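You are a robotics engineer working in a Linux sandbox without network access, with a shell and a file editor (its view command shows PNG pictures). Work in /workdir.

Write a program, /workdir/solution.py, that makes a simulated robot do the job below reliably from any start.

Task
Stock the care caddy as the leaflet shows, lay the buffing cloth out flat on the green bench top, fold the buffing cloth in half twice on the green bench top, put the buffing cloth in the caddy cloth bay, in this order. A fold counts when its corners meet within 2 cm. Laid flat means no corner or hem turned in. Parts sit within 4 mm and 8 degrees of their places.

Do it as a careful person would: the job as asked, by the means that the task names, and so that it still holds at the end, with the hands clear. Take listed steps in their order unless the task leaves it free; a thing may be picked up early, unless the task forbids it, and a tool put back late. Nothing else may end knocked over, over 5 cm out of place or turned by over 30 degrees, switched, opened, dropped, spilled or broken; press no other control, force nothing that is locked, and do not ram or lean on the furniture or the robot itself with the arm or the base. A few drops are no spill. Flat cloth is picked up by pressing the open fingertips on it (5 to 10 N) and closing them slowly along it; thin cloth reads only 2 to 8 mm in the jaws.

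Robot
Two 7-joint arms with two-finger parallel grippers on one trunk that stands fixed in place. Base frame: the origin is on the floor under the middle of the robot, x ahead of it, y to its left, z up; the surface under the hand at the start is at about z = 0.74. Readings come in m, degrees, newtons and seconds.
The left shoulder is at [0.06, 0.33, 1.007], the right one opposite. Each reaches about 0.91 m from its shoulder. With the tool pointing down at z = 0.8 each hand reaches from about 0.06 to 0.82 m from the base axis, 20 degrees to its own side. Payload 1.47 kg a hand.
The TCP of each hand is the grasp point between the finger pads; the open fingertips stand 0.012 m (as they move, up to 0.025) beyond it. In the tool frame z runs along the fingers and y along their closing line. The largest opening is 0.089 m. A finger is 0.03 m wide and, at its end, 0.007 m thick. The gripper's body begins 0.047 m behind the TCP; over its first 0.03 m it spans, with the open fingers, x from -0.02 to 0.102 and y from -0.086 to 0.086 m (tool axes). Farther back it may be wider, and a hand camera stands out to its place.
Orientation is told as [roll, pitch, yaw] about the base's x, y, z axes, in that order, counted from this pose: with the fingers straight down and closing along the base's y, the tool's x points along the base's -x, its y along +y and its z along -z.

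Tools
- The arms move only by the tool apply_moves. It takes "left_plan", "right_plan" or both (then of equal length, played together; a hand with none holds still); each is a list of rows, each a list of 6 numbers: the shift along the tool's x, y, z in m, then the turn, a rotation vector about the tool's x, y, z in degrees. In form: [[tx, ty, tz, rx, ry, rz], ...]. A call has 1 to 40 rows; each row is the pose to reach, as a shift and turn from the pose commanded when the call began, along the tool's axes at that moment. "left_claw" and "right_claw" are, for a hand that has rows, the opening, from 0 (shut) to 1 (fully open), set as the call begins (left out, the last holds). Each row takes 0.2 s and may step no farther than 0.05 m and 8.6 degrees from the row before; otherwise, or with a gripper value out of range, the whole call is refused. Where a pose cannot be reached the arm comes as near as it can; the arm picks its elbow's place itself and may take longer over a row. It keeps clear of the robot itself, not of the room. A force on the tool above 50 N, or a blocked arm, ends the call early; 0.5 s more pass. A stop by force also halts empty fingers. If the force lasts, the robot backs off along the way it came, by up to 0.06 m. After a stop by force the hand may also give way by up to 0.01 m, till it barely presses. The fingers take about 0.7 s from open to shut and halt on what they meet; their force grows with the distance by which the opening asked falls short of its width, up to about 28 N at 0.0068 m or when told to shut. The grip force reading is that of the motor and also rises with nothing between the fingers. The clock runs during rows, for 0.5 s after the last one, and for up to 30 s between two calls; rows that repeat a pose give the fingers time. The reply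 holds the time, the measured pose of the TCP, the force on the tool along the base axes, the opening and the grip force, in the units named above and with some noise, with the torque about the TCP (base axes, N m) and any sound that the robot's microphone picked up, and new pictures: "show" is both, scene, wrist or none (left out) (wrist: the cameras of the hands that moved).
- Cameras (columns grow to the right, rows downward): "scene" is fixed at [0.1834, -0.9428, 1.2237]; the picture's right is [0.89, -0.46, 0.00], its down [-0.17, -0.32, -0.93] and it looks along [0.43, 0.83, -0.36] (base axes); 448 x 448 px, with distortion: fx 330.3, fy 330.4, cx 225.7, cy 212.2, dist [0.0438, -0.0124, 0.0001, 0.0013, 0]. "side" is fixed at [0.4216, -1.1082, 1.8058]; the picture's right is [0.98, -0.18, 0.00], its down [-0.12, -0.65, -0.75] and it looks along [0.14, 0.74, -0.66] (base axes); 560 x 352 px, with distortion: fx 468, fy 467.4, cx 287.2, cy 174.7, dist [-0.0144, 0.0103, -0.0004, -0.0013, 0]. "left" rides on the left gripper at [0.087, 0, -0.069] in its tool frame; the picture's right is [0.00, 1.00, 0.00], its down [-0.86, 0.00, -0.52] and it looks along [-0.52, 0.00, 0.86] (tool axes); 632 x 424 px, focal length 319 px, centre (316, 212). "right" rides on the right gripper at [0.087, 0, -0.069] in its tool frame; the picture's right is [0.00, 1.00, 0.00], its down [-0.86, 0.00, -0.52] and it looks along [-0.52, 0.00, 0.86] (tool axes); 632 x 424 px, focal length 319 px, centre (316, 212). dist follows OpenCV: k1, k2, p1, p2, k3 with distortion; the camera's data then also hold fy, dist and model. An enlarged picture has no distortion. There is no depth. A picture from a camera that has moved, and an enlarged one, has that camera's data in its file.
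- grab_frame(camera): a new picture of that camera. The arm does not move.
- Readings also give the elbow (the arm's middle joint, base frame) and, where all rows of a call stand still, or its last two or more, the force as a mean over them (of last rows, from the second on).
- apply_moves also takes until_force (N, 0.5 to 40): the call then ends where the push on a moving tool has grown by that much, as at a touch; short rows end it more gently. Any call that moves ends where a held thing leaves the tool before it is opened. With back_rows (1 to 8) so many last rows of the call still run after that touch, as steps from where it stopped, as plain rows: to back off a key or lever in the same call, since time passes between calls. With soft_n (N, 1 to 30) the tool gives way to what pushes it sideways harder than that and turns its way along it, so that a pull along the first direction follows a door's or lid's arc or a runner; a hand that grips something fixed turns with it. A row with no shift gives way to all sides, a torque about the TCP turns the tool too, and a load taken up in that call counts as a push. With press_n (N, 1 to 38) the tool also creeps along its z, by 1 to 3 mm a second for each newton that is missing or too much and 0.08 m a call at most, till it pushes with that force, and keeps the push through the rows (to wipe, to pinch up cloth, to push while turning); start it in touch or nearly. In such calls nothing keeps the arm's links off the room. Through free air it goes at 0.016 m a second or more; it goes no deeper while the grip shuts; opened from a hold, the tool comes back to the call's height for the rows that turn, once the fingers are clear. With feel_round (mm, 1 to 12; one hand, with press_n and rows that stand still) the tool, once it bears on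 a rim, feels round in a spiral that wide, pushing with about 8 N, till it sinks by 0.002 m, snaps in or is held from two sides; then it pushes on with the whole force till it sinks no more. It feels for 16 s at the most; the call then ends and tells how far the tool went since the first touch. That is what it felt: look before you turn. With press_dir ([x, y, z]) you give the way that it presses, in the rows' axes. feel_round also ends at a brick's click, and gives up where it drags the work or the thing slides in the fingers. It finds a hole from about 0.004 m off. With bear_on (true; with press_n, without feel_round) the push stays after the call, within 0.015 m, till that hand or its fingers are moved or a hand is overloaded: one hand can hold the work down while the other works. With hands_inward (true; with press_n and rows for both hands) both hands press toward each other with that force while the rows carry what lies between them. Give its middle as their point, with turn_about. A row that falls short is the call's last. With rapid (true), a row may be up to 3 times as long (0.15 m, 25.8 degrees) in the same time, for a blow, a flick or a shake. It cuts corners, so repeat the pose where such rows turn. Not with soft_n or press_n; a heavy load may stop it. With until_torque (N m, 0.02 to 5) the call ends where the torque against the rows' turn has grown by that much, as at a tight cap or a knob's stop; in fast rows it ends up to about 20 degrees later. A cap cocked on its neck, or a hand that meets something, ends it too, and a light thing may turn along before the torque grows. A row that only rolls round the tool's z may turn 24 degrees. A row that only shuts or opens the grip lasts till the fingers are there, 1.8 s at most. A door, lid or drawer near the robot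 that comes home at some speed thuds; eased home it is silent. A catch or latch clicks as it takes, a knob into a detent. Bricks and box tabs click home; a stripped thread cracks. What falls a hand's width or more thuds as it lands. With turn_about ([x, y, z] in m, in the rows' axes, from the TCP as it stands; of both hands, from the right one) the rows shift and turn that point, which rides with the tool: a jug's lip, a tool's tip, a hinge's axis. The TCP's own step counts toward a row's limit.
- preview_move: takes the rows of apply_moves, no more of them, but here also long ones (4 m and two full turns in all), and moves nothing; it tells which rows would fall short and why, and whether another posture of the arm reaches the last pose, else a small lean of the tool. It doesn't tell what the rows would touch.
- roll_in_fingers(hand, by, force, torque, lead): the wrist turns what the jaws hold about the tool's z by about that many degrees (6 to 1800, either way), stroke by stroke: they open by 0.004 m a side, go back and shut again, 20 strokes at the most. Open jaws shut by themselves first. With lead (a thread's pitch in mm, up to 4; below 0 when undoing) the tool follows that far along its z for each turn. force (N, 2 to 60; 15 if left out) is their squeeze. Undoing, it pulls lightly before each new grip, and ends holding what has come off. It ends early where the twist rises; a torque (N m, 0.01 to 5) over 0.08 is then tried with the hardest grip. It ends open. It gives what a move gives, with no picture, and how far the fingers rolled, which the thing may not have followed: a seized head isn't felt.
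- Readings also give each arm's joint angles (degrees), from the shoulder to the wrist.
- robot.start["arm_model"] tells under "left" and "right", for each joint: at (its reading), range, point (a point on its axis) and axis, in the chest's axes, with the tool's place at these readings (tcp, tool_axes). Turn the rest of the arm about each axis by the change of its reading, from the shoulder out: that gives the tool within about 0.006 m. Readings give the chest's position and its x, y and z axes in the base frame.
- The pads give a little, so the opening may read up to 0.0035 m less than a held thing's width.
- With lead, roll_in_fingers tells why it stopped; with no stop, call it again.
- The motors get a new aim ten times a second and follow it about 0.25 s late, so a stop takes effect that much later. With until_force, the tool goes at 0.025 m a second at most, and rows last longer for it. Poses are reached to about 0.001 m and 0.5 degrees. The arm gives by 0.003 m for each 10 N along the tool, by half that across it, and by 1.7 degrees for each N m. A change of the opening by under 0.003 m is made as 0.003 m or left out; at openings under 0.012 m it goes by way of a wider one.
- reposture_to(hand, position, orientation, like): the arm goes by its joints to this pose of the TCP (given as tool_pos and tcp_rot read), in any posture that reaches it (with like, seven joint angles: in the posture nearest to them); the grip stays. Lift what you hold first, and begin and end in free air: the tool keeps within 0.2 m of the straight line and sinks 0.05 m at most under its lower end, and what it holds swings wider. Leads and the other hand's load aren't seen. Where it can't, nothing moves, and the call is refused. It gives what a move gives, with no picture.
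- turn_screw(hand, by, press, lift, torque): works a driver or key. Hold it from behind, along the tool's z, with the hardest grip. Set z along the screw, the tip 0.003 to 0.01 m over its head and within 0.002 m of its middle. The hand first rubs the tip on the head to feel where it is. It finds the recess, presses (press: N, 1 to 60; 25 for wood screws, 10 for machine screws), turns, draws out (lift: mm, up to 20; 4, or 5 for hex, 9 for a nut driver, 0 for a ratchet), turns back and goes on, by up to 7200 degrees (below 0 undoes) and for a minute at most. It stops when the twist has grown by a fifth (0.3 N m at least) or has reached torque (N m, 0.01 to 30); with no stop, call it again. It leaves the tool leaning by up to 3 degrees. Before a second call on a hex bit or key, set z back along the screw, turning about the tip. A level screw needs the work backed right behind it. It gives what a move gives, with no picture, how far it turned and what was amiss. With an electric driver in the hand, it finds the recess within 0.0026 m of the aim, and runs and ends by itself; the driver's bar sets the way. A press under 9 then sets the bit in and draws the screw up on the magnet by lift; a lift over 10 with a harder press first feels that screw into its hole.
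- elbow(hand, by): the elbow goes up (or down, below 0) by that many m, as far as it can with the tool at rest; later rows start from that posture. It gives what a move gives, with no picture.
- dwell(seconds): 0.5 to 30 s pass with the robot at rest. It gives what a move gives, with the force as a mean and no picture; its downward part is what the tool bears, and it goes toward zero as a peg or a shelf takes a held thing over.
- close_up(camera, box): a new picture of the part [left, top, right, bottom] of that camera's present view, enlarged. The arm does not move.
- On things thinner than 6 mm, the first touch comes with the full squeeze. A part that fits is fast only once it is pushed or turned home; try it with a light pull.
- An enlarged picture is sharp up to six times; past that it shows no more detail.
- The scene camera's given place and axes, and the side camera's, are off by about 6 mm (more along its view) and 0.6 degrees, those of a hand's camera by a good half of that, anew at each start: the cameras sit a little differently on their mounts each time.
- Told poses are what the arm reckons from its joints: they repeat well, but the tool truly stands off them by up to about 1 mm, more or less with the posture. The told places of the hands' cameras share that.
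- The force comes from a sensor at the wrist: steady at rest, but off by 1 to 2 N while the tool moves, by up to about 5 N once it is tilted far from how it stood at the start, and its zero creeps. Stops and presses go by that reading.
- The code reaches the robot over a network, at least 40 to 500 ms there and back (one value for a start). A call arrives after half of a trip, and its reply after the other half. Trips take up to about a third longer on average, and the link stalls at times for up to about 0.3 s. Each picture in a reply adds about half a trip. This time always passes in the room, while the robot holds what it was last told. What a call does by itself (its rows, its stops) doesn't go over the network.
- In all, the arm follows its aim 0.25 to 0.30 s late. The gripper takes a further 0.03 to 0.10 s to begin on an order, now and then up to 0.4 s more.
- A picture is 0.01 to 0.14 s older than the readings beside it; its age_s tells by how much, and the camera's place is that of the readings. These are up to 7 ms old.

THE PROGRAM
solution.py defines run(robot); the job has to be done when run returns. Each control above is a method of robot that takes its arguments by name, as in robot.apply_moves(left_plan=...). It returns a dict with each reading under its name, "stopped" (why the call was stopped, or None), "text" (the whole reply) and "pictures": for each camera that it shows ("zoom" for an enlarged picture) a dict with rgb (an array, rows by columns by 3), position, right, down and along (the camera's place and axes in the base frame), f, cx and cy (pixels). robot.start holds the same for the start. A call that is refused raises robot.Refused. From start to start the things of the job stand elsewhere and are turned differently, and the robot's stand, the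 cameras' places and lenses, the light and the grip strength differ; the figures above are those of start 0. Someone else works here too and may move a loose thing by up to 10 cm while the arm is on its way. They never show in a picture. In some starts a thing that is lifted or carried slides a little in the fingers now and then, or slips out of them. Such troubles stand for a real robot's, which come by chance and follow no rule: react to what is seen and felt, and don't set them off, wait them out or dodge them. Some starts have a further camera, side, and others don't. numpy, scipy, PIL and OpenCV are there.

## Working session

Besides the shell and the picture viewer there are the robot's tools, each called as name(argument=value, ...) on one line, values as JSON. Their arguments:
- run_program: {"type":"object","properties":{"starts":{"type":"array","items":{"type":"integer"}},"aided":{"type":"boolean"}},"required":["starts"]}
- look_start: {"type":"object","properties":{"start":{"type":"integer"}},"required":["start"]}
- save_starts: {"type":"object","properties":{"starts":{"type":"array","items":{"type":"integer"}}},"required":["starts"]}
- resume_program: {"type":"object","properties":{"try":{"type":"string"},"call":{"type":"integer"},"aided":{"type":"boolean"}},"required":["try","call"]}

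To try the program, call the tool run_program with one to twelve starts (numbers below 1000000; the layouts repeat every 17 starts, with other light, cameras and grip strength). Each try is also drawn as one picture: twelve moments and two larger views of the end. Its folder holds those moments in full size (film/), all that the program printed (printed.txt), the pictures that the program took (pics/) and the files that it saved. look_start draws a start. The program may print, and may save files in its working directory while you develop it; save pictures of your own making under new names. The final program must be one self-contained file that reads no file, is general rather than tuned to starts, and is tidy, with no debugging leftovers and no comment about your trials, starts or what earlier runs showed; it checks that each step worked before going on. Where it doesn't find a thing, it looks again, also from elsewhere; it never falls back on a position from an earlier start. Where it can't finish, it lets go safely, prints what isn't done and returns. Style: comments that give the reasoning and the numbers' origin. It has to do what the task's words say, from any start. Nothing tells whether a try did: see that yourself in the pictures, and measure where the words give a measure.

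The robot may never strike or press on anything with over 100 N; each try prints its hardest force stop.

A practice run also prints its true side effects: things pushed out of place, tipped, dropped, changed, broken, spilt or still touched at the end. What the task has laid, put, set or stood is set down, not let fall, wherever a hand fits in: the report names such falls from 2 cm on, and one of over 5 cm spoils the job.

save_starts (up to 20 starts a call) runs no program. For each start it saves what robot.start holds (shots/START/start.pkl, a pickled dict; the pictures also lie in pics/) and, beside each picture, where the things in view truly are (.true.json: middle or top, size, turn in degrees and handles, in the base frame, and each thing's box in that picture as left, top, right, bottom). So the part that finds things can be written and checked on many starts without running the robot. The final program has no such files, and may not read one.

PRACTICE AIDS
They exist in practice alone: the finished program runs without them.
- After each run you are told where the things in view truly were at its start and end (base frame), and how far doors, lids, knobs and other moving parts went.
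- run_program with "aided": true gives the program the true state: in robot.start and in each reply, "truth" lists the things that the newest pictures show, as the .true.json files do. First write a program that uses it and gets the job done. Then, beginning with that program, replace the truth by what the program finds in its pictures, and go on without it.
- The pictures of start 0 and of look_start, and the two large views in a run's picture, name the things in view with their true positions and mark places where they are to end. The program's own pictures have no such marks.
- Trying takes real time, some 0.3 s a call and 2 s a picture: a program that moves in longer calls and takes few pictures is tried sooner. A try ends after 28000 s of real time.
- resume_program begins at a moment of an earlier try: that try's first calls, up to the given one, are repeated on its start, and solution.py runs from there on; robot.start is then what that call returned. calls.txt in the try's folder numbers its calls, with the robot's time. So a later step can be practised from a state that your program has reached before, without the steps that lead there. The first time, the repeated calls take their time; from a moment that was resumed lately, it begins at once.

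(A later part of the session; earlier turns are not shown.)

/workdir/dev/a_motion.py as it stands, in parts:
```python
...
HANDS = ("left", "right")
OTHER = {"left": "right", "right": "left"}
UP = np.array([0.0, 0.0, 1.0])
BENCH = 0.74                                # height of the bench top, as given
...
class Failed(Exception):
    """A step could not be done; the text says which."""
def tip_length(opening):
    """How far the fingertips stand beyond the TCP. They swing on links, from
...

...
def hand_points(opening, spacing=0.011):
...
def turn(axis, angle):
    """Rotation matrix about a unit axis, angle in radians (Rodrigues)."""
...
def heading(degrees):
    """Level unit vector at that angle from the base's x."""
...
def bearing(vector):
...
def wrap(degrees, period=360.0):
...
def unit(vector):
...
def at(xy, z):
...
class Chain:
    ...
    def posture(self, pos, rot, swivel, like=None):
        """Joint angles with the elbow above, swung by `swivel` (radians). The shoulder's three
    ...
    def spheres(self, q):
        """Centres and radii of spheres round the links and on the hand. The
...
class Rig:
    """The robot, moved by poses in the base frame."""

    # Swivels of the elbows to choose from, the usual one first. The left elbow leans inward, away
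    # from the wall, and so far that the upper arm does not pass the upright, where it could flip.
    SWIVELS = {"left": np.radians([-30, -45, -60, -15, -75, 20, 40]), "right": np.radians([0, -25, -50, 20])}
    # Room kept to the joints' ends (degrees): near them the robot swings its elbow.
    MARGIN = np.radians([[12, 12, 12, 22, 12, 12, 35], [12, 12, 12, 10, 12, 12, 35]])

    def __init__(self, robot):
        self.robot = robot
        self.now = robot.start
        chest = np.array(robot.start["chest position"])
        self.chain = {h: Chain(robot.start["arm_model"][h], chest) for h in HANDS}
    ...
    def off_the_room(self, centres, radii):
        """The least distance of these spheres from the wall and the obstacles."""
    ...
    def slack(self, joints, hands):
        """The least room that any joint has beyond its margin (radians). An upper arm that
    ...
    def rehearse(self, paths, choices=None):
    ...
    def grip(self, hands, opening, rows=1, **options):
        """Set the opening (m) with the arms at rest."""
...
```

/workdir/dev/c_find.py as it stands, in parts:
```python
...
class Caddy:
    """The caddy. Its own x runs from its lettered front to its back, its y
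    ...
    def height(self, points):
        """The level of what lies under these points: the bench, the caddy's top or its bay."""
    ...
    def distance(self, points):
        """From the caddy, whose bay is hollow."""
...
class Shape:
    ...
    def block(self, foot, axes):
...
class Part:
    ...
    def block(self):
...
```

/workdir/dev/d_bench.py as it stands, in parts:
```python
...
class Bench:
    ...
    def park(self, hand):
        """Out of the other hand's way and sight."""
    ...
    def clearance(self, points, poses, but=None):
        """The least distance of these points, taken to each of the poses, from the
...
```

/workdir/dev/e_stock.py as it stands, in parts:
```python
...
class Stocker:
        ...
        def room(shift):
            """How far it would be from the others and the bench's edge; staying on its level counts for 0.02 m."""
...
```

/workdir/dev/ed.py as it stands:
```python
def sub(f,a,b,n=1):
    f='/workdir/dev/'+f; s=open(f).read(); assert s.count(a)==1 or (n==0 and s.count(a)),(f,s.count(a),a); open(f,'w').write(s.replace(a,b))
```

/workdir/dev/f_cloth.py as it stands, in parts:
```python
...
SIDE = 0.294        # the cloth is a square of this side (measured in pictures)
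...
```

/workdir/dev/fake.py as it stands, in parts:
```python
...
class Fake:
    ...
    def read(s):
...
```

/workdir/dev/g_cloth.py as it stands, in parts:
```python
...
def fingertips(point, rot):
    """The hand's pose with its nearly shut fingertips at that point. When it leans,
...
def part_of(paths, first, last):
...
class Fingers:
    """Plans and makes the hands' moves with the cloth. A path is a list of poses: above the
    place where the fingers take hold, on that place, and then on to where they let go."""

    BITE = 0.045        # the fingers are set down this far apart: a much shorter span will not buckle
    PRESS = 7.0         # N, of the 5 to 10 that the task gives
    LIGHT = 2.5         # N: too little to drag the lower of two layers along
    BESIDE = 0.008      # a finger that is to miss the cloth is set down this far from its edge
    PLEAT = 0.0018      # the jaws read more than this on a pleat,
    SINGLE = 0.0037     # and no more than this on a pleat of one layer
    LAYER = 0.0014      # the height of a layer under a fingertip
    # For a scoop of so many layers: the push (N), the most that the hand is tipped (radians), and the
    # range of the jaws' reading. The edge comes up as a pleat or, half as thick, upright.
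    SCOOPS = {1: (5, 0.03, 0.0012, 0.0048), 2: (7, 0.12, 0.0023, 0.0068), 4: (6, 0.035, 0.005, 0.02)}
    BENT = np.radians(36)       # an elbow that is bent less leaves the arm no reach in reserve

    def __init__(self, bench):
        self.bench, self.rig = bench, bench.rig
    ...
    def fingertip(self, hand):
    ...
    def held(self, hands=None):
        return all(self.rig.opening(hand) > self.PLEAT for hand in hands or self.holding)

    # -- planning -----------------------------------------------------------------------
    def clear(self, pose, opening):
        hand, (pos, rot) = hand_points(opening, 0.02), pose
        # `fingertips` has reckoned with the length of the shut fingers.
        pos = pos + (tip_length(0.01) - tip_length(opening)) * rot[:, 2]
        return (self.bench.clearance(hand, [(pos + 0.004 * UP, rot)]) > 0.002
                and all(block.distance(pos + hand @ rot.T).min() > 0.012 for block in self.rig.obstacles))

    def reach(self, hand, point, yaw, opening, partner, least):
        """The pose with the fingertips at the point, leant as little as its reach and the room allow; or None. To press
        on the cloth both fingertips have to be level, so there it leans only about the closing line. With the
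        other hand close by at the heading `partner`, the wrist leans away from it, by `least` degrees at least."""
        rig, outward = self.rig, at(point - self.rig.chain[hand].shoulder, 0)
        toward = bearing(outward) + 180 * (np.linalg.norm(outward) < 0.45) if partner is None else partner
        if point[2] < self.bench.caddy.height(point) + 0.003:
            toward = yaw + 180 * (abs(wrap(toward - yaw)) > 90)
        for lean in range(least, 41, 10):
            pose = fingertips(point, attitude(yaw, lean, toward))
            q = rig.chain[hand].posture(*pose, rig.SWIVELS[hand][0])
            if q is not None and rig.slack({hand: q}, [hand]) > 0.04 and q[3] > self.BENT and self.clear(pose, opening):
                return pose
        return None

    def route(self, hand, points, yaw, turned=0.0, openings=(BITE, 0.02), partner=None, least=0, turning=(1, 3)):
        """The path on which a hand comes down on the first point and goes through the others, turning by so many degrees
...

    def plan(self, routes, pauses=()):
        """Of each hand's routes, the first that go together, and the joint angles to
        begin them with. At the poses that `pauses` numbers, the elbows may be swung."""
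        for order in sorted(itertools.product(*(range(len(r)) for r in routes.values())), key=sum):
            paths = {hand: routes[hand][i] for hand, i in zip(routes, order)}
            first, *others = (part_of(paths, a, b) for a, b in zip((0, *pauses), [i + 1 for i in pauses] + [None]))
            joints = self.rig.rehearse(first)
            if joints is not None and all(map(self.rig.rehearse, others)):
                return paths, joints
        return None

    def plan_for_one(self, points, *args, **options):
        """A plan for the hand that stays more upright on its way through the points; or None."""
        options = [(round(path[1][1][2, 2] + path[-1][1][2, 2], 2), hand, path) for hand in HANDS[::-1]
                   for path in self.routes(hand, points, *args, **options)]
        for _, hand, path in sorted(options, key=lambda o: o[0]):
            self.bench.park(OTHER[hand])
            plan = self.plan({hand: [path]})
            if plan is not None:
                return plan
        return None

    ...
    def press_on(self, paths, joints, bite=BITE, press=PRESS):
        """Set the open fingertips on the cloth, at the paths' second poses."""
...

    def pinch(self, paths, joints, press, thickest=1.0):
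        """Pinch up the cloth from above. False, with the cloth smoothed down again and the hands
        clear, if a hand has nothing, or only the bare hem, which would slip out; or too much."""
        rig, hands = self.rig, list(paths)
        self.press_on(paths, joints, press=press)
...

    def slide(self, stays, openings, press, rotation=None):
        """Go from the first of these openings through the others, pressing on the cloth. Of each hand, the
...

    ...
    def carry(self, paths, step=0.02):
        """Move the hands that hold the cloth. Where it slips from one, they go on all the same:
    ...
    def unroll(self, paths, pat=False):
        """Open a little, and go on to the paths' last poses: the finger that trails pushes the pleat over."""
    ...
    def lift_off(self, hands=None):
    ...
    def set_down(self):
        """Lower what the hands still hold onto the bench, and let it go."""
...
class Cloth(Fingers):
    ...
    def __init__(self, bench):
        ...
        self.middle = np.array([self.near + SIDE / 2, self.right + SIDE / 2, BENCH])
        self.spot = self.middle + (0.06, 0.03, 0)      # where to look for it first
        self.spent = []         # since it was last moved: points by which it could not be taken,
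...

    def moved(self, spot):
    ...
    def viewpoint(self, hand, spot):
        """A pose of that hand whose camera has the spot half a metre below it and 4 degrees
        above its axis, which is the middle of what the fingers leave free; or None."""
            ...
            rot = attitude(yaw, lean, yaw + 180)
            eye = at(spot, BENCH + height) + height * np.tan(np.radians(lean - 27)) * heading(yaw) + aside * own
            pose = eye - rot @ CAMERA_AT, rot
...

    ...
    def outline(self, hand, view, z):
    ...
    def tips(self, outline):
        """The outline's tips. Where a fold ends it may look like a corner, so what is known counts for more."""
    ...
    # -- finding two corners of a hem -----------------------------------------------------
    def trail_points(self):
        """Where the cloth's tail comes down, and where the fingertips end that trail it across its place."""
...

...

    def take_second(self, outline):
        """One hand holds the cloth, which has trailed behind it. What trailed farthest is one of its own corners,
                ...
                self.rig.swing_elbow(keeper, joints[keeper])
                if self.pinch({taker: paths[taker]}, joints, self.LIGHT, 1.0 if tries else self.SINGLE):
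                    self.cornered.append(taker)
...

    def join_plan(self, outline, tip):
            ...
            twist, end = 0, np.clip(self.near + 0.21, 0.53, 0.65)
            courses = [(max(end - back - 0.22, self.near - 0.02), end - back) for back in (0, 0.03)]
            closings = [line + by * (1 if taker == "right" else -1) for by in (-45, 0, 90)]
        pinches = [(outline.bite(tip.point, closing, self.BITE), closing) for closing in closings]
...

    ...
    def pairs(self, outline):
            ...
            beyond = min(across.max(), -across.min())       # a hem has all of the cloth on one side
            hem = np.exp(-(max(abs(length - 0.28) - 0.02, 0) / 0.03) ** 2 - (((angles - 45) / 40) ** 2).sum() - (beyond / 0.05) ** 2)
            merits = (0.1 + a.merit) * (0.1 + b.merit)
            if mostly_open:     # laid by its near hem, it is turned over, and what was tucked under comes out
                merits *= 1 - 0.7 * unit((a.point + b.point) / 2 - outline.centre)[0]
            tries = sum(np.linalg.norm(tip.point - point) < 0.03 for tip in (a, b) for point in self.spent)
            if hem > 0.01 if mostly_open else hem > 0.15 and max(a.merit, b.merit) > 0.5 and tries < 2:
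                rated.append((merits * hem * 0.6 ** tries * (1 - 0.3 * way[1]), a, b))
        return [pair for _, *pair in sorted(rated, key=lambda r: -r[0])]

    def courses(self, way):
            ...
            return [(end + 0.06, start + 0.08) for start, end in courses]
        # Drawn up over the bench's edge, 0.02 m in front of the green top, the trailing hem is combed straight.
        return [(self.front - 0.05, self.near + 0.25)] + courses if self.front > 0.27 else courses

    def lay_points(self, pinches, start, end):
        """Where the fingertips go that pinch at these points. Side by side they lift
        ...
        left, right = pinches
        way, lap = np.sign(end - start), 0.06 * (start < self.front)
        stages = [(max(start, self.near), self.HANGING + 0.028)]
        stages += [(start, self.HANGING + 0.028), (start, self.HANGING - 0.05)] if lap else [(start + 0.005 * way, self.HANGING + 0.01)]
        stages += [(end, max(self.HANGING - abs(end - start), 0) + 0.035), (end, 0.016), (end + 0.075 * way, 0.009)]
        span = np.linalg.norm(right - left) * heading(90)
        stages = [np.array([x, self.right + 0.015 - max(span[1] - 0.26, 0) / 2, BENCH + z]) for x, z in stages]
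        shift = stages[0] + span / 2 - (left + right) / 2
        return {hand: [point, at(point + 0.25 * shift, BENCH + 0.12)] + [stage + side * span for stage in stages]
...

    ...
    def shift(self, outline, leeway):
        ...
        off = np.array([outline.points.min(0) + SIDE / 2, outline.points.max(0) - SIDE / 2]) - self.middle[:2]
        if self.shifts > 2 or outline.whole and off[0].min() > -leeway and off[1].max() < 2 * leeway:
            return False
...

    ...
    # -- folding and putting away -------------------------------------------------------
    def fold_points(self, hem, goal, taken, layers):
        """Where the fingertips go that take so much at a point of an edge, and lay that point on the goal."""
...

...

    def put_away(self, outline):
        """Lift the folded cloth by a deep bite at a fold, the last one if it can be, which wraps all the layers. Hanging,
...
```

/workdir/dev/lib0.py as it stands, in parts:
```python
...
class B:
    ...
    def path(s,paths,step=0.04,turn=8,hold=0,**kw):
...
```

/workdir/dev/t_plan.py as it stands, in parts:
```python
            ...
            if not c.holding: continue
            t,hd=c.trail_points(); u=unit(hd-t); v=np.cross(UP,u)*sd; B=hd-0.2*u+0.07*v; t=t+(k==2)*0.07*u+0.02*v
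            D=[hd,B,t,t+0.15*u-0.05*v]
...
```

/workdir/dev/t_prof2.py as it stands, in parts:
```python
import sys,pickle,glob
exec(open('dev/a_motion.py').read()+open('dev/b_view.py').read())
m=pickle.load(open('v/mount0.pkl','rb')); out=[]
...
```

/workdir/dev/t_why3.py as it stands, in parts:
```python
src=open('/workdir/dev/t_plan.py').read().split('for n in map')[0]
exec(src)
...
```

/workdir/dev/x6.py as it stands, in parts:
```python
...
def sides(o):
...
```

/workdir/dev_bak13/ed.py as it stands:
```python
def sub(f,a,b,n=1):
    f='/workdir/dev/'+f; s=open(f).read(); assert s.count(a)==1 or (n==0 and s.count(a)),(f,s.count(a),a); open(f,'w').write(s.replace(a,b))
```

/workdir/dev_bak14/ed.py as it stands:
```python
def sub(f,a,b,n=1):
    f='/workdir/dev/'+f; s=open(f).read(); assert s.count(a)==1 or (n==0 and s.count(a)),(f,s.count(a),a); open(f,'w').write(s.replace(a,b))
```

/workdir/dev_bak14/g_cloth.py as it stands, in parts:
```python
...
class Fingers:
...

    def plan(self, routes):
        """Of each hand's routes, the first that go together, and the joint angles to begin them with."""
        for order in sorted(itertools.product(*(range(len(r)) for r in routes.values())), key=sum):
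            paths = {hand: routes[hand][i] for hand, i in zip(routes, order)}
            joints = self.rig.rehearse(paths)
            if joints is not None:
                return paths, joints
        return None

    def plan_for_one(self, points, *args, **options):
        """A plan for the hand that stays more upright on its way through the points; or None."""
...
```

```bash
cd /workdir && python3 - <<'E'
exec(open('/workdir/dev/ed.py').read())
f='g_cloth.py'
sub(f,'''            q = rig.chain[hand].posture(*pose, rig.SWIVELS[hand][0])
            if q is not None and rig.slack({hand: q}, [hand]) > 0.04 and q[3] > self.BENT and self.clear(pose, opening):
                return pose
''','''            q = rig.chain[hand].posture(*pose, rig.SWIVELS[hand][0])
            if q is None or q[3] < self.BENT or rig.off_the_room(*rig.chain[hand].spheres(q)) < 0.012:
                continue
            if rig.slack({hand: q}, [hand]) > 0.04 and self.clear(pose, opening):
                return pose
''')
sub('a_motion.py','[-30, -45, -60, -15, -75, 20, 40]','[-30, -45, -37, -60, -15, -75, 20, 40]')
E
grep -n "choices=" dev/[a-h]_*.py; for p in "()" "(3,)"; do E=1 PA=$p python3 dev/t_why4.py 8 12 15 7 2>&1 | sed 's/np.float64//g; s/array//g' | cut -c1-200 | grep -v "sw0 \[\(-25\|-50\|20\),"; done
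```

```text
dev/a_motion.py:317:    def postures(self, poses, choices=None, room=0.012):
dev/a_motion.py:336:    def rehearsals(self, paths, choices=None, room=0.012):
dev/a_motion.py:342:    def rehearse(self, paths, choices=None):
dev/a_motion.py:347:        return self.rehearse({hand: poses}, choices=1) is not None
dev/g_cloth.py:314:            joints = next(self.rig.postures({hand: pose}, choices=1, room=0.05), None)
dev/g_cloth.py:595:            return all(self.clear(pose, 0.02) for pose in paths["left"][-3:]) and rig.rehearse(paths, choices=3)
start 8 0.32799999999999996 0.06400000000000002 0.515
  plan {'right': 1, 'left': 2} True 0.1
start 12 0.278 0.21400000000000002 0.665
  plan {'right': 1, 'left': 1} False 0.3
0 None
     WHY sw0 [0, -30] [([346., 231., 765.]), ([346., 492., 765.])] [ 63.  45.  -0.  86.   0.  49. -27.] [ 61.   7. -87. 158.  17.  23.  48.] ([(0.6), (-0.15)], (0.06))
     WHY sw0 [0, -45] [([ 311.,  228., 1042.]), ([ 311.,  490., 1042.])] [ 65.  29.   1.  65.  -0.  86. -24.] [  90.   51. -142.  135.   29.   89.   26.] ([(0.59), (0.37)], (0.002))
     WHY sw0 [0, -37] [([ 228.,  228., 1042.]), ([ 231.,  485., 1044.])] [ 71.  22.   2.  76.  -1.  82. -16.] [  95.   48. -152.  136.   17.   97.   24.] ([(0.56), (0.19)], (-0.012))
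     WHY sw0 [0, -15] [([346., 231., 765.]), ([346., 492., 765.])] [ 63.  45.  -0.  86.   0.  49. -27.] [ 108.    0. -137.  158.    0.   22.   60.] ([(0.6), (-0.08)], (0.061))
start 15 0.22799999999999998 0.06400000000000002 0.515
  plan {'right': 1, 'left': 2} True 0.1
start 7 0.278 0.11400000000000002 0.5650000000000001
  plan {'right': 1, 'left': 1} True 0.1
start 8 0.32799999999999996 0.06400000000000002 0.515
  plan {'right': 1, 'left': 2} True 0.1
start 12 0.278 0.21400000000000002 0.665
  plan {'right': 1, 'left': 1} False 0.3
3 None
     WHY sw0 [0, -30] [([417., 231., 871.]), ([418., 490., 870.])] [ 59.  39.  -2.  79.   0.  57. -32.] [ 100.   11. -124.  141.   13.   46.   56.] ([(0.56), (-0.06)], (0.063))
     WHY sw0 [0, -37] [([ 228.,  228., 1042.]), ([ 231.,  485., 1044.])] [ 72.  22.   2.  76.  -1.  82. -16.] [ 100.   46. -155.  137.   15.   97.   27.] ([(0.57), (0.14)], (-0.0))
start 15 0.22799999999999998 0.06400000000000002 0.515
  plan {'right': 1, 'left': 2} True 0.2
start 7 0.278 0.11400000000000002 0.5650000000000001
  plan {'right': 1, 'left': 1} True 0.2
```

```bash
cd /workdir && for p in "(3,)" "(3,6)" "(3,5)"; do E=1 PA=$p python3 dev/t_why4.py 12 2>&1 | sed 's/np.float64//g; s/array//g' | cut -c1-200; done
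```

```text
start 12 0.278 0.21400000000000002 0.665
  plan {'right': 1, 'left': 1} False 0.3
3 None
     WHY sw0 [0, -30] [([417., 231., 871.]), ([418., 490., 870.])] [ 59.  39.  -2.  79.   0.  57. -32.] [ 100.   11. -124.  141.   13.   46.   56.] ([(0.56), (-0.06)], (0.063))
     WHY sw0 [-25, -30] [([417., 231., 871.]), ([418., 490., 870.])] [ 34.  45.  35.  77. -29.  61. -17.] [ 100.   11. -124.  141.   13.   46.   56.] ([(0.52), (-0.06)], (0.063))
     WHY sw0 [0, -37] [([ 228.,  228., 1042.]), ([ 231.,  485., 1044.])] [ 72.  22.   2.  76.  -1.  82. -16.] [ 100.   46. -155.  137.   15.   97.   27.] ([(0.57), (0.14)], (-0.0))
     WHY sw0 [-50, -30] [([417., 231., 871.]), ([418., 490., 870.])] [ 20.  58.  63.  75. -54.  72.  -6.] [ 100.   11. -124.  141.   13.   46.   56.] ([(0.74), (-0.06)], (0.063))
     WHY sw0 [-25, -37] [([ 228.,  228., 1003.]), ([ 230.,  487., 1004.])] [ 40.  27.  44.  82. -19.  78.  -5.] [ 102.   52. -155.  147.   18.   88.   25.] ([(0.22), (0.14)], (0.005))
     WHY sw0 [20, -30] [([417., 231., 871.]), ([418., 490., 870.])] [ 80.  44. -32.  78.  24.  60. -45.] [ 100.   11. -124.  141.   13.   46.   56.] ([(0.5), (-0.06)], (0.063))
     WHY sw0 [-50, -37] [([ 228.,  228., 1003.]), ([ 230.,  487., 1004.])] [ 25.  43.  74.  81. -41.  86.   7.] [ 102.   52. -155.  147.   18.   88.   25.] ([(0.49), (0.14)], (0.005))
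     WHY sw0 [20, -37] [([ 228.,  228., 1042.]), ([ 231.,  485., 1044.])] [ 98.  25. -34.  76.  14.  83. -25.] [ 100.   46. -155.  137.   15.   97.   27.] ([(0.17), (0.14)], (-0.007))
start 12 0.278 0.21400000000000002 0.665
  plan {'right': 1, 'left': 1} False 0.3
3 7
     WHY sw0 [0, -30] [([417., 231., 871.]), ([418., 490., 870.])] [ 59.  39.  -2.  79.   0.  57. -32.] [ 100.   11. -124.  141.   13.   46.   56.] ([(0.56), (-0.06)], (0.063))
     WHY sw0 [-25, -30] [([417., 231., 871.]), ([418., 490., 870.])] [ 34.  45.  35.  77. -29.  61. -17.] [ 100.   11. -124.  141.   13.   46.   56.] ([(0.52), (-0.06)], (0.063))
     WHY sw0 [0, -37] [([ 228.,  228., 1042.]), ([ 231.,  485., 1044.])] [ 72.  22.   2.  76.  -1.  82. -16.] [ 100.   46. -155.  137.   15.   97.   27.] ([(0.57), (0.14)], (-0.0))
     WHY sw0 [-50, -30] [([417., 231., 871.]), ([418., 490., 870.])] [ 20.  58.  63.  75. -54.  72.  -6.] [ 100.   11. -124.  141.   13.   46.   56.] ([(0.74), (-0.06)], (0.063))
     WHY sw0 [-25, -37] [([ 228.,  228., 1003.]), ([ 230.,  487., 1004.])] [ 40.  27.  44.  82. -19.  78.  -5.] [ 102.   52. -155.  147.   18.   88.   25.] ([(0.22), (0.14)], (0.005))
     WHY sw0 [20, -30] [([417., 231., 871.]), ([418., 490., 870.])] [ 80.  44. -32.  78.  24.  60. -45.] [ 100.   11. -124.  141.   13.   46.   56.] ([(0.5), (-0.06)], (0.063))
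     WHY sw0 [-50, -37] [([ 228.,  228., 1003.]), ([ 230.,  487., 1004.])] [ 25.  43.  74.  81. -41.  86.   7.] [ 102.   52. -155.  147.   18.   88.   25.] ([(0.49), (0.14)], (0.005))
     WHY sw0 [20, -37] [([ 228.,  228., 1042.]), ([ 231.,  485., 1044.])] [ 98.  25. -34.  76.  14.  83. -25.] [ 100.   46. -155.  137.   15.   97.   27.] ([(0.17), (0.14)], (-0.007))
start 12 0.278 0.21400000000000002 0.665
  plan {'right': 1, 'left': 1} False 0.2
5 None
     no start posture [([0.228, 0.228, 0.964]), ([0.228, 0.49 , 0.964])]
```

```bash
cd /workdir && python3 - <<'E'
exec(open('/workdir/dev/ed.py').read())
f='g_cloth.py'
sub(f,'''        stages = [np.array([x, self.right + 0.015 - max(span[1] - 0.26, 0) / 2, BENCH + z]) for x, z in stages]
''','''        y = self.right + 0.015 - max(span[1] - 0.26, 0) / 2
        stages = [np.array([x, y - self.aside * (x < end), BENCH + z]) for x, z in stages]
''')
sub(f,'''        self.spot = self.middle + (0.06''','''        self.aside = max(self.right - 0.13, 0)      # close to its shoulder, the left arm is cramped any farther left
        self.spot = self.middle + (0.06''')
E
for p in "()" "(3,)"; do E=1 PA=$p python3 dev/t_why4.py 12 2>&1 | sed 's/np.float64//g; s/array//g' | cut -c1-200; done
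```

```text
start 12 0.278 0.21400000000000002 0.665
  plan {'right': 1, 'left': 1} True 0.1
start 12 0.278 0.21400000000000002 0.665
  plan {'right': 1, 'left': 1} True 0.2
```

```bash
cd /workdir && python3 - <<'E'
exec(open('/workdir/dev/ed.py').read())
f='g_cloth.py'
s=open('/workdir/dev/'+f).read()
def cut(a,b):
    i=s.index(a); return s[i:s.index(b,i)]
# plan without pauses
sub(f,cut('    def plan(self, routes, pauses','    def plan_for_one'),'''    def plan(self, routes):
        """Of each hand's routes, the first that go together, and the joint angles to begin them with."""
        for order in sorted(itertools.product(*(range(len(r)) for r in routes.values())), key=sum):
            paths = {hand: routes[hand][i] for hand, i in zip(routes, order)}
            joints = self.rig.rehearse(paths)
            if joints is not None:
                return paths, joints
        return None

''')
sub(f,'''        return all(self.rig.opening(hand) > self.PLEAT for hand in hands or self.holding)''',
'''        return all(self.rig.opening(hand) > self.BARE for hand in hands or self.holding)''')
sub(f,'''    PLEAT = 0.0018      # the jaws read more than this on a pleat,
''','''    BARE = 0.001        # the jaws read more than this on any cloth,
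    PLEAT = 0.0018      # more than this on a pleat,
''')
sub(f,cut('    def clear(self, pose','    def reach('),'''    def clear(self, pose, opening):
        hand, (pos, rot) = hand_points(opening, 0.02), pose
        # `fingertips` has reckoned with the length of the shut fingers.
        pos = pos + (tip_length(0.01) - tip_length(opening)) * rot[:, 2]
        points = pos + hand @ rot.T
        # The caddy's place is known to some 3 mm; a finger that is lower than its rim keeps twice that from it.
        rim = self.bench.caddy.distance(at((0, 0), Caddy.TOP - 0.008) + points[points[:, 2] < Caddy.TOP - 0.006] * (1, 1, 0))
        return (self.bench.clearance(hand, [(pos + 0.004 * UP, rot)]) > 0.002 and rim.min(initial=1) > 0.006
                and all(block.distance(points).min() > 0.012 for block in self.rig.obstacles))

''')
sub(f,cut('    def pinch(self, paths','    def slide('),'''    def pinch(self, paths, joints, press, thinnest=PLEAT, thickest=1.0, bite=BITE):
        """Pinch up the cloth from above. False, with the cloth smoothed down again and the hands
        clear, if a hand has nothing, or only the bare hem, which would slip out; or too much."""
        rig, hands = self.rig, list(paths)
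        self.press_on(paths, joints, bite, press)
        if bite > self.BITE:        # from wider apart the fingertips would swing down into the bench
            self.slide(dict.fromkeys(hands, np.zeros(3)), np.linspace(bite, 0.01, 5), press)
        rig.grip(hands, 0.0, rows=5, press_n=press)
        self.debug("shut", hands)
        empty = [hand for hand in hands if rig.opening(hand) <= thinnest]
        if empty and press == self.LIGHT:
            for opening in (bite, 0.0):
                rig.grip(empty, opening, rows=5, press_n=self.PRESS)
            self.debug("shut", hands)
        if all(thinnest < rig.opening(hand) <= thickest for hand in hands):
            return True
        rig.grip(hands, bite, rows=4, press_n=3)
        self.lift_off(hands)
        return False

''')
sub(f,'self.LIGHT, 1.0 if tries else self.SINGLE):','self.LIGHT, thickest=1.0 if tries else self.SINGLE):')
sub(f,'np.radians(lean - 27)','np.radians(lean - 23)')
sub(f,'half a metre below it and 4 degrees','half a metre below it and 8 degrees')
sub(f,'''        self.aside = max(''','''        # Drawn up over the bench's edge, 0.02 m in front of the green top, a hanging hem is combed
        # straight. The hands lower it at this x, as far out as the robot's own stand leaves room.
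        self.edge = max(self.front - 0.055, 0.19)
        self.aside = max(''')
# trail
sub(f,cut('    def trail_points(self)','    def take_second'),'''    def trails(self, hand):
        """Ways for the fingertips to trail the hanging cloth across the bench, the best first."""
        high, head = BENCH + self.DRAWN + 0.02, at((max(self.near + 0.19, 0.5), self.right + 0.315), BENCH + 0.016)
        tail = at((max(self.near + 0.08, 0.42), self.right - 0.035), high)
        if hand == "right":
            return [[at(self.middle + (0, 0.1, 0), high), at(tail + (0.05, 0.05, 0), head[2])]]
        combed = [at((max(self.front - 0.08, self.edge - 0.025, 0.19), self.right - 0.12), z) for z in (high, BENCH + 0.16)]
        return [combed + [head]] * self.variant("comb", 1) + [[tail, head - (0.06, 0, 0)]]

    def draw_out(self, outline):
        """One hand lifts the cloth by what looks most like a corner, and trails it across the bench.
        The left one keeps its hold then; the right one only brings it within the other's reach."""
        def rating(tip):
            tries = sum(np.linalg.norm(tip.point - point) < 0.02 for point in self.spent)
            return tip.merit + 3 * np.linalg.norm(tip.point - outline.centre) - 1.5 * tries

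        places = [(tip.point, bearing(tip.inward), tip.merit) for tip in sorted(self.tips(outline), key=rating, reverse=True)]
        for hand in HANDS:
            self.bench.park(OTHER[hand])
            for (place, inward, merit), trail, askew in itertools.product(places[:5] + [(outline.centre, 0, 0)],
                                                                          self.trails(hand), (0, 45, -45, 90)):
                point = outline.bite(place, inward + askew, self.BITE)
                if point is None:
                    continue
                point[2] = self.bench.caddy.height(point)
                points = [point, at(point, BENCH + 0.2)] + trail
                routes = [self.route(hand, points, inward + askew + side, wrap(170 - inward - askew - side)) for side in (90, -90)]
                plan = self.plan({hand: sorted(filter(None, routes), key=lambda path: round(path[1][1][2, 2], 1))})
                if plan is None:
                    continue
                self.debug("trail", [], place, (askew / 1e3, merit, len(trail) / 1e3))
                self.spent.append(place)
                if self.pinch(*plan, self.LIGHT):
                    self.way, self.cornered = unit(at(trail[-1] - trail[0], 0)), [hand] * bool(merit > 0.5)
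                    self.joins, self.opened = 0, False
                    self.moved(at(trail[-1] - 0.19 * self.way, BENCH))
                    self.carry(part_of(plan[0], 2, None), step=0.04)
                    self.debug("trailed", [hand])
                    if hand == "right":
                        self.set_down()
                return
        raise Failed("no hand can get at the cloth")

''')
sub(f,'''            courses = [(max(end - back - 0.22, self.near - 0.02), end - back) for back in (0, 0.03)]
''','''            courses = [(self.edge, end - back, 0.18) for back in (0, 0.03)]       # 0.18 m of a triangle hang
            courses += [(max(end - back - 0.22, self.near - 0.02), end - back) for back in (0, 0.03)]
''')
sub(f,'''        # Drawn up over the bench's edge, 0.02 m in front of the green top, the trailing hem is combed straight.
        return [(self.front - 0.05, self.near + 0.25)] + courses if self.front > 0.27 else courses
''','''        return [(self.edge, self.near + 0.25), (self.edge, self.near + 0.22)] + courses
''')
sub(f,'def lay_points(self, pinches, start, end):','def lay_points(self, pinches, start, end, hanging=HANGING):')
sub(f,'''        way, lap = np.sign(end - start), 0.06 * (start < self.front)
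''','''        way, lap = np.sign(end - start), start < self.front
''')
sub(f,'(start, self.HANGING - 0.05)] if lap','(start, hanging - 0.05)] if lap')
sub(f,'''            hem = np.exp(-(max(abs(length - 0.28) - 0.02, 0) / 0.03) ** 2 - (((angles - 45) / 40) ** 2).sum() - (beyond / 0.05) ** 2)
            merits = (0.1 + a.merit) * (0.1 + b.merit)
            if mostly_open:     # laid by its near hem, it is turned over, and what was tucked under comes out
                merits *= 1 - 0.7 * unit((a.point + b.point) / 2 - outline.centre)[0]
''','''            hem = np.exp(-(max(abs(length - 0.28) - 0.02, 0) / 0.03) ** 2 - (((angles - 45) / 40) ** 2).sum() - (beyond / 0.05) ** 2)
            merits = (0.1 + a.merit) * (0.1 + b.merit)
            if mostly_open:
                # Laid by its near hem, it is turned over, and what was tucked under
                # comes out. A side that lies straight and is short ends at a fold.
                merits *= (1 - 0.7 * unit((a.point + b.point) / 2 - outline.centre)[0]) * np.interp(length, (0.245, 0.275), (0.15, 1))
''')
sub(f,'if self.shifts > 2 or outline.whole and off[0].min()','if self.shifts > 2 or off[0].min()')
sub(f,'rig.rehearse(paths, choices=3)','rig.rehearse(paths, choices=4)')
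# folds
sub(f,cut('    def fold_points(self','    def put_away('),'''    def fold_points(self, pinch, y, bite, combed):
        """Where the fingertips go that lift the cloth by its middle line, till both halves
        hang, and trail it down again at that y. Then the fold faces away from the robot."""
        hanging, layers = (SIDE - bite) / 2, 2 * 2 ** self.folds
        end = self.near + hanging + (0.015 if combed else 0.07)
        stages = [(self.edge, hanging + 0.03), (self.edge, hanging - 0.04)] if combed else [(self.near, hanging + 0.03), (self.near + 0.02, hanging)]
        stages += [(end, 0.035), (end, 0.012 + 0.002 * layers), (end + bite / 2 + self.variant("on", 0.022), 0.006 + 0.002 * layers)]
        return [pinch, at(pinch, BENCH + hanging + 0.03)] + [at((x, y - self.aside * (x < end)), BENCH + z) for x, z in stages]

    def fold(self, plan, turned, press, thinnest, bite):
        paths = plan[0]
        if self.pinch(*plan, press, thinnest, bite=bite):
            self.moved(at(np.mean([path[-2][0] for path in paths.values()], 0) - (0.05, 0, 0), BENCH))
            self.spines = [turn(UP, np.radians(turned)) @ spine for spine in self.spines[:self.folds]] + [heading(0)]
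            self.folds += 1
            self.carry(part_of(paths, 2, -2), step=0.03)
            self.carry(part_of(paths, -2, -1))
            self.unroll(paths, pat=True)

    def fold_first(self, outline):
        """Both hands pinch up the line between the middles of the left side and the right one."""
        middles = outline.middles()
        right, left = sorted(max(middles[0::2], middles[1::2], key=lambda e: abs(e[0, 1] - e[1, 1])), key=lambda p: p[1])
        line, turned = unit(left - right), wrap(90 - bearing(left - right))
        # The fingers stand 2 mm within the sides.
        pinches = [at(p + by * line - self.variant("bias1", 0.0015) * np.cross(line, UP), BENCH) for p, by in ((left, -0.017), (right, 0.017))]
        places = self.right + 0.017 + np.linalg.norm(pinches[0] - pinches[1]) * np.array([1, 0])
        for combed in self.variant("combs1", (True, False)):
            plan = self.plan({hand: self.routes(hand, self.fold_points(pinch, y, self.BITE, combed), -turned, turned, turning=(2, 3))
                              for hand, pinch, y in zip(HANDS, pinches, places)})
            if plan is not None:
                self.debug("fold", [], (turned / 1e3, combed / 1e3))
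                self.fold(plan, turned, self.PRESS, self.PLEAT, self.BITE)
                return True
        return False

    def fold_again(self, outline):
        """One hand pinches up the middle of the strip, with a bite wide enough to buckle both layers."""
        middles, bite = outline.middles(), self.variant("bite2", 0.065)
        ends = max(middles[0::2], middles[1::2], key=lambda e: np.linalg.norm(e[0] - e[1]))
        for combed, (a, b) in itertools.product(self.variant("combs2", (True, False)), sorted((ends, ends[::-1]), key=lambda e: e[0, 1])):
            # The half toward b will lie beneath, on the outside of the bend at the fingertips.
            pinch = at(middles.mean(0) - self.variant("bias2", 0.003) * unit(b - a) - self.variant("along", 0.0) * self.spines[0], BENCH)
            points = self.fold_points(pinch, self.middle[1], bite, combed)
            plan = self.plan_for_one(points, bearing(b - a), wrap(-bearing(b - a)), (bite, 0.02), turning=(2, 3))
            if plan is not None:
                self.debug("again", [], pinch, (len(plan[0].get("left", ())) / 1e3, combed / 1e3))
                self.fold(plan, -bearing(b - a), self.variant("press2", 10), self.SINGLE, bite)
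                return True
        return False

''')
E
python3 - <<'E'
exec(open('/workdir/dev/ed.py').read())
sub('t_plan.py',"t,hd=c.trail_points(); u=unit(hd-t); v=np.cross(UP,u)*sd;","hd=at(c.fingertip('left'),BENCH); u=c.way; t=hd-0.35*u; v=np.cross(UP,u)*sd;")
E
cd /workdir; (W=lf A="[0,8]" python3 dev/t_plan.py 0 5 7 8 12 2>&1 > /tmp/a.txt &  W=lf A="[0,8]" python3 dev/t_plan.py 15 1 11 10 2 > /tmp/b.txt 2>&1; wait); cat /tmp/a.txt /tmp/b.txt | cut -c1-220
```

```text
start 0 0.278 0.014 [ 0.762 -0.12   0.247]
  near view r [ 0.03 -0.08]  chose [0, 1, 338]   r:yaw270 ln0 sw-0 l:yaw270 ln0 sw-29 span0.27   l:yaw270 ln0 sw-27 r:yaw270 ln0 sw3 -> True cpu1.9 sim33 rep2
  far view r [ 0.03 -0.08]  chose [0, -1, 230]   r:yaw270 ln0 sw-0 l:yaw270 ln0 sw-38 span0.27   l:yaw270 ln0 sw-24 r:yaw270 ln0 sw-1 -> True cpu1.6 sim38 rep2
  fold1 view r [ 0.03 -0.08]  fold [0, 1]   l:yaw270 ln0 sw-34 r:yaw270 ln0 sw-0   l:yaw270 ln0 sw-34 r:yaw270 ln0 sw-1 -> True cpu1.2 sim38 rep2
  fold2 view r [ 0.03 -0.08]  again [0, 1]   r:yaw0 ln0 sw0   r:yaw270 ln0 sw6 -> True cpu0.9 sim40 rep1
  bay view r [ 0.03 -0.08]  away [0, 0]   r:yaw270 ln2 sw-1   r:yaw270 ln0 sw6 -> True cpu0.8 sim44 rep3
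  fold1 view r [0.03 0.  ]  fold [-8, 1]   l:yaw278 ln0 sw-36 r:yaw278 ln0 sw0   l:yaw270 ln0 sw-32 r:yaw270 ln0 sw-1 -> True cpu1.0 sim32 rep1
  fold2 view r [ 0.03 -0.08]  again [0, 1]   r:yaw0 ln0 sw0   r:yaw270 ln0 sw6 -> True cpu0.9 sim40 rep1
  bay view r [ 0.03 -0.08]  away [0, 8]   r:yaw278 ln2 sw-1   r:yaw270 ln0 sw6 -> True cpu0.9 sim44 rep3
start 5 0.278 0.064 [ 0.737  0.028 -0.015]
  near view r [ 0.03 -0.08]  chose [0, 1, 338]   r:yaw270 ln0 sw0 l:yaw270 ln0 sw-60 span0.27   l:yaw270 ln0 sw-49 r:yaw270 ln0 sw3 -> True cpu2.0 sim31 rep1
  far view r [ 0.03 -0.08]  chose [0, -1, 230]   r:yaw270 ln0 sw4 l:yaw270 ln0 sw-47 span0.27   l:yaw270 ln0 sw-38 r:yaw270 ln0 sw1 -> True cpu1.8 sim34 rep0
  fold1 view r [ 0.03 -0.08]  fold [0, 1]   l:yaw270 ln0 sw-41 r:yaw270 ln0 sw-0   l:yaw270 ln0 sw-37 r:yaw270 ln0 sw-1 -> True cpu1.1 sim36 rep1
  fold2 view r [ 0.02 -0.07]  again [0, 1]   r:yaw360 ln0 sw0   r:yaw270 ln0 sw9 -> True cpu0.8 sim39 rep1
  bay view r [ 0.02 -0.07]  away [0, 0]   r:yaw270 ln2 sw-2   r:yaw270 ln0 sw5 -> True cpu0.8 sim40 rep1
  fold1 view r [0.03 0.  ]  fold [-8, 1]   l:yaw278 ln0 sw-38 r:yaw278 ln0 sw2   l:yaw270 ln0 sw-29 r:yaw270 ln0 sw1 -> True cpu0.9 sim30 rep0
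  fold2 view r [ 0.02 -0.07]  again [0, 1]   r:yaw360 ln0 sw0   r:yaw270 ln0 sw9 -> True cpu0.8 sim39 rep1
  bay view r [ 0.02 -0.07]  away [0, 8]   r:yaw278 ln2 sw-2   r:yaw270 ln0 sw5 -> True cpu0.8 sim40 rep1
start 7 0.278 0.114 [ 0.745 -0.06  -0.007]
  near view r [-0.06 -0.11]  chose [0, 1, 338]   r:yaw270 ln0 sw0 l:yaw270 ln0 sw-29 span0.27   l:yaw270 ln0 sw-29 r:yaw270 ln0 sw2 -> True cpu1.9 sim32 rep2
  far view r [ 0.02 -0.07]  chose [0, -1, 230]   r:yaw270 ln0 sw3 l:yaw270 ln0 sw-38 span0.27   l:yaw270 ln0 sw-21 r:yaw270 ln0 sw1 -> True cpu2.0 sim35 rep1
  fold1 view r [ 0.03 -0.08]  fold [0, 1]   l:yaw270 ln0 sw-41 r:yaw270 ln0 sw-0   l:yaw270 ln0 sw-33 r:yaw270 ln0 sw-1 -> True cpu1.2 sim38 rep2
  fold2 view r [ 0.02 -0.07]  again [8, 1]   l:yaw180 ln0 sw-74   l:yaw90 ln0 sw-39 -> True cpu1.1 sim46 rep4
  bay view r [ 0.03 -0.16]  away [0, 0]   r:yaw270 ln2 sw-50   r:yaw270 ln0 sw-45 -> True cpu1.4 sim47 rep3
  fold1 view r [ 0.03 -0.  ]  fold [-8, 1]   l:yaw278 ln0 sw-40 r:yaw278 ln0 sw-5   l:yaw270 ln0 sw-27 r:yaw270 ln0 sw-5 -> True cpu0.9 sim38 rep4
  fold2 view r [ 0.02 -0.07]  again [8, 1]   l:yaw180 ln0 sw-74   l:yaw90 ln0 sw-39 -> True cpu1.1 sim46 rep4
  bay view r [ 0.03 -0.16]  away [0, 8]   r:yaw278 ln2 sw-50   r:yaw270 ln0 sw-43 -> True cpu1.4 sim47 rep3
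start 8 0.328 0.064 [ 0.713 -0.112 -0.037]
  near view r [ 0.02 -0.07]  chose [0, 1, 338]   r:yaw270 ln0 sw-0 l:yaw270 ln0 sw-47 span0.27   l:yaw270 ln0 sw-47 r:yaw270 ln0 sw2 -> True cpu1.8 sim31 rep1
  far view r [ 0.03 -0.08]  chose [0, -1, 230]   r:yaw270 ln0 sw-0 l:yaw270 ln0 sw-42 span0.27   l:yaw270 ln0 sw-26 r:yaw270 ln0 sw-1 -> True cpu2.0 sim38 rep2
  fold1 view r [ 0.03 -0.08]  fold [0, 1]   l:yaw270 ln0 sw-44 r:yaw270 ln0 sw-4   l:yaw270 ln0 sw-40 r:yaw270 ln0 sw-4 -> True cpu1.1 sim38 rep2
  fold2 view r [ 0.03 -0.08]  again [8, 1]   l:yaw180 ln0 sw-58   l:yaw90 ln0 sw-30 -> True cpu1.0 sim46 rep4
  bay view r [ 0.02 -0.07]  away [0, 0]   r:yaw270 ln2 sw-1   r:yaw270 ln0 sw5 -> True cpu0.9 sim48 rep3
  fold1 view r [0.03 0.  ]  fold [-8, 1]   l:yaw278 ln0 sw-43 r:yaw278 ln0 sw3   l:yaw270 ln0 sw-36 r:yaw270 ln0 sw2 -> True cpu0.8 sim34 rep2
  fold2 view r [ 0.03 -0.08]  again [8, 1]   l:yaw180 ln0 sw-58   l:yaw90 ln0 sw-30 -> True cpu1.0 sim46 rep4
  bay view r [ 0.02 -0.07]  away [0, 8]   r:yaw278 ln2 sw-1   r:yaw270 ln0 sw6 -> True cpu1.0 sim48 rep3
start 12 0.278 0.214 [0.72  0.064 0.314]
  near view r [-0.06 -0.19]  chose [0, 1, 338]   r:yaw270 ln0 sw-0 l:yaw270 ln0 sw-31 span0.26   l:yaw270 ln0 sw-39 r:yaw270 ln10 sw-57 -> True cpu5.8 sim47 rep10
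  far view r [ 0.02 -0.15]  chose [0, -1, 230]   r:yaw270 ln20 sw-5 l:yaw270 ln0 sw-46 span0.27   l:yaw270 ln0 sw-33 r:yaw270 ln0 sw2 -> True cpu3.1 sim42 rep4
  fold1 view r [ 0.02 -0.15]  fold [0, 1]   l:yaw270 ln0 sw-33 r:yaw270 ln0 sw1   l:yaw270 ln0 sw-27 r:yaw270 ln0 sw0 -> True cpu1.9 sim35 rep1
  fold2 view r [ 0.02 -0.15]  again [8, 1]   l:yaw180 ln0 sw-56   l:yaw90 ln0 sw-19 -> True cpu2.9 sim46 rep4
  bay view r [ 0.03 -0.24]  away [9, 0]   l:yaw270 ln2 sw-39   l:yaw270 ln0 sw-62 -> True cpu2.7 sim54 rep5
  fold1 view r [ 0.03 -0.  ]  fold [-8, 1]   l:yaw278 ln0 sw-42 r:yaw278 ln0 sw0   l:yaw270 ln0 sw-30 r:yaw270 ln0 sw0 -> True cpu1.5 sim44 rep5
  fold2 view r [ 0.02 -0.15]  again [8, 1]   l:yaw180 ln0 sw-56   l:yaw90 ln0 sw-19 -> True cpu2.9 sim46 rep4
  bay view r [ 0.03 -0.24]  away [9, 8]   l:yaw278 ln2 sw-39   l:yaw270 ln0 sw-60 -> True cpu2.8 sim54 rep5
start 15 0.228 0.064 [0.654 0.028 0.105]
  near view r [ 0.02 -0.07]  chose [0, 1, 350]   r:yaw270 ln0 sw-0 l:yaw270 ln0 sw-28 span0.27   l:yaw270 ln0 sw-44 r:yaw270 ln0 sw3 -> True cpu2.6 sim35 rep3
  far view r [ 0.02 -0.07]  chose [0, -1, 230]   r:yaw270 ln0 sw-0 l:yaw270 ln0 sw-33 span0.27   l:yaw270 ln0 sw-20 r:yaw270 ln0 sw-1 -> True cpu1.8 sim37 rep2
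  fold1 view r [ 0.03 -0.08]  fold [0, 1]   l:yaw270 ln0 sw-39 r:yaw270 ln0 sw-3   l:yaw270 ln0 sw-34 r:yaw270 ln0 sw-4 -> True cpu1.2 sim38 rep2
  fold2 view r [ 0.02 -0.07]  again [0, 1]   r:yaw0 ln0 sw-0   r:yaw270 ln0 sw8 -> True cpu0.9 sim39 rep1
  bay view r [ 0.02 -0.07]  away [0, 0]   r:yaw270 ln2 sw-1   r:yaw270 ln0 sw5 -> True cpu0.8 sim41 rep2
  fold1 view r [0.03 0.  ]  fold [-8, 1]   l:yaw278 ln0 sw-36 r:yaw278 ln0 sw2   l:yaw270 ln0 sw-25 r:yaw270 ln0 sw1 -> True cpu1.0 sim30 rep0
  fold2 view r [ 0.02 -0.07]  again [0, 1]   r:yaw360 ln0 sw-0   r:yaw270 ln0 sw8 -> True cpu0.9 sim39 rep1
  bay view r [ 0.02 -0.07]  away [0, 8]   r:yaw278 ln2 sw-1   r:yaw270 ln0 sw5 -> True cpu0.8 sim42 rep2
start 1 0.378 0.014 [ 0.827 -0.004  0.382]
  near view r [-0.06 -0.03]  chose [0, 1, 338]   r:yaw270 ln0 sw0 l:yaw270 ln0 sw-40 span0.27   l:yaw270 ln0 sw-45 r:yaw270 ln0 sw2 -> True cpu1.7 sim33 rep2
  far view r [0.02 0.01]  chose [0, -1, 230]   r:yaw270 ln0 sw3 l:yaw270 ln0 sw-54 span0.27   l:yaw270 ln0 sw-46 r:yaw270 ln0 sw1 -> True cpu2.6 sim35 rep1
  fold1 view r [0.02 0.01]  fold [0, 1]   l:yaw270 ln0 sw-35 r:yaw270 ln0 sw0   l:yaw270 ln0 sw-29 r:yaw270 ln0 sw-0 -> True cpu0.9 sim32 rep0
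  fold2 view r [ 0.03 -0.08]  again [8, 1]   l:yaw180 ln0 sw-60   l:yaw90 ln0 sw-39 -> True cpu1.2 sim48 rep5
  bay view r [ 0.03 -0.08]  away [0, 0]   r:yaw270 ln2 sw-1   r:yaw270 ln0 sw6 -> True cpu1.6 sim46 rep2
  fold1 view r [0.03 0.  ]  fold [-8, 1]   l:yaw278 ln0 sw-33 r:yaw278 ln0 sw3   l:yaw270 ln0 sw-41 r:yaw270 ln0 sw-0 -> True cpu1.3 sim40 rep5
  fold2 view r [ 0.03 -0.08]  again [8, 1]   l:yaw180 ln0 sw-60   l:yaw90 ln0 sw-39 -> True cpu1.1 sim46 rep4
  bay view r [ 0.03 -0.08]  away [0, 8]   r:yaw278 ln2 sw-1   r:yaw270 ln0 sw6 -> True cpu1.6 sim46 rep2
start 11 0.378 0.114 [0.837 0.076 0.247]
  near view r [-0.06 -0.11]  chose [0, 1, 338]   r:yaw270 ln0 sw-0 l:yaw270 ln0 sw-23 span0.27   l:yaw270 ln0 sw-41 r:yaw270 ln10 sw1 -> True cpu2.5 sim36 rep4
  far view r [-0.06 -0.11]  chose [0, -1, 230]   r:yaw270 ln20 sw-5 l:yaw270 ln0 sw-54 span0.27   l:yaw270 ln0 sw-46 r:yaw270 ln0 sw3 -> True cpu3.5 sim35 rep1
  fold1 view r [-0.06 -0.08]  fold [0, 1]   l:yaw270 ln0 sw-46 r:yaw270 ln0 sw1   l:yaw270 ln0 sw-40 r:yaw270 ln0 sw1 -> True cpu1.2 sim36 rep1
  fold2 view r [ 0.02 -0.07]  again [8, 1]   l:yaw180 ln0 sw-59   l:yaw90 ln0 sw-36 -> True cpu1.8 sim46 rep4
  bay view r [ 0.02 -0.07]  away [9, 0]   l:yaw270 ln2 sw-31   l:yaw270 ln0 sw-47 -> True cpu1.7 sim53 rep4
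  fold1 view r [ 0.03 -0.  ]  fold [-8, 1]   l:yaw278 ln0 sw-45 r:yaw278 ln0 sw0   l:yaw270 ln0 sw-39 r:yaw270 ln0 sw0 -> True cpu1.2 sim42 rep4
  fold2 view r [ 0.02 -0.07]  again [8, 1]   l:yaw180 ln0 sw-59   l:yaw90 ln0 sw-36 -> True cpu1.8 sim46 rep4
  bay view r [ 0.02 -0.07]  away [9, 8]   l:yaw278 ln2 sw-31   l:yaw270 ln0 sw-46 -> True cpu1.9 sim53 rep4
start 10 0.428 0.014 [ 0.885 -0.14   0.232]
  near view r [-0.06 -0.03]  chose [0, 1, 338]   r:yaw270 ln0 sw-0 l:yaw270 ln0 sw-30 span0.27   l:yaw270 ln0 sw-39 r:yaw270 ln10 sw1 -> True cpu1.9 sim35 rep3
  far view r [-0.06 -0.03]  chose [0, -1, 230]   r:yaw270 ln20 sw-4 l:yaw270 ln0 sw-30 span0.27   l:yaw270 ln0 sw-19 r:yaw270 ln0 sw4 -> True cpu3.5 sim43 rep5
  fold1 view r [-0.06 -0.03]  fold [0, 1]   l:yaw270 ln0 sw-46 r:yaw270 ln0 sw-1   l:yaw270 ln0 sw-41 r:yaw270 ln0 sw-2 -> True cpu1.0 sim36 rep2
  fold2 view r [0.02 0.01]  again [8, 1]   l:yaw180 ln0 sw-60   l:yaw90 ln0 sw-43 -> True cpu1.2 sim46 rep4
  bay view r [ 0.03 -0.08]  away [0, 0]   r:yaw270 ln10 sw-4   r:yaw270 ln0 sw5 -> True cpu2.2 sim46 rep2
  fold1 view r [0.03 0.  ]  fold [-8, 1]   l:yaw278 ln0 sw-46 r:yaw278 ln0 sw2   l:yaw270 ln0 sw-41 r:yaw270 ln0 sw2 -> True cpu0.8 sim34 rep2
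  fold2 view r [0.02 0.01]  again [8, 1]   l:yaw180 ln0 sw-60   l:yaw90 ln0 sw-43 -> True cpu1.2 sim46 rep4
  bay view r [ 0.03 -0.08]  away [0, 8]   r:yaw278 ln10 sw-4   r:yaw270 ln0 sw6 -> True cpu2.3 sim46 rep2
start 2 0.328 0.014 [ 0.795 -0.02  -0.157]
  near view r [ 0.03 -0.08]  chose [0, 1, 338]   r:yaw270 ln0 sw0 l:yaw270 ln0 sw-35 span0.27   l:yaw270 ln0 sw-37 r:yaw270 ln0 sw2 -> True cpu1.5 sim33 rep2
  far view r [ 0.03 -0.08]  chose [0, -1, 230]   r:yaw270 ln0 sw4 l:yaw270 ln0 sw-46 span0.27   l:yaw270 ln0 sw-34 r:yaw270 ln0 sw2 -> True cpu1.7 sim40 rep3
  fold1 view r [0.02 0.01]  fold [0, 1]   l:yaw270 ln0 sw-33 r:yaw270 ln0 sw0   l:yaw270 ln0 sw-29 r:yaw270 ln0 sw-0 -> True cpu0.9 sim34 rep1
  fold2 view r [ 0.03 -0.08]  again [0, 1]   r:yaw360 ln0 sw0   r:yaw270 ln0 sw8 -> True cpu0.8 sim40 rep1
  bay view r [ 0.03 -0.08]  away [0, 0]   r:yaw270 ln2 sw2   r:yaw270 ln0 sw8 -> True cpu0.8 sim40 rep1
  fold1 view r [0.03 0.  ]  fold [-8, 1]   l:yaw278 ln0 sw-43 r:yaw278 ln0 sw-0   l:yaw270 ln0 sw-40 r:yaw270 ln0 sw-1 -> True cpu0.8 sim34 rep2
  fold2 view r [ 0.03 -0.08]  again [0, 1]   r:yaw360 ln0 sw0   r:yaw270 ln0 sw8 -> True cpu0.7 sim40 rep1
  bay view r [ 0.03 -0.08]  away [0, 8]   r:yaw278 ln2 sw1   r:yaw270 ln0 sw8 -> True cpu0.9 sim40 rep1
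```

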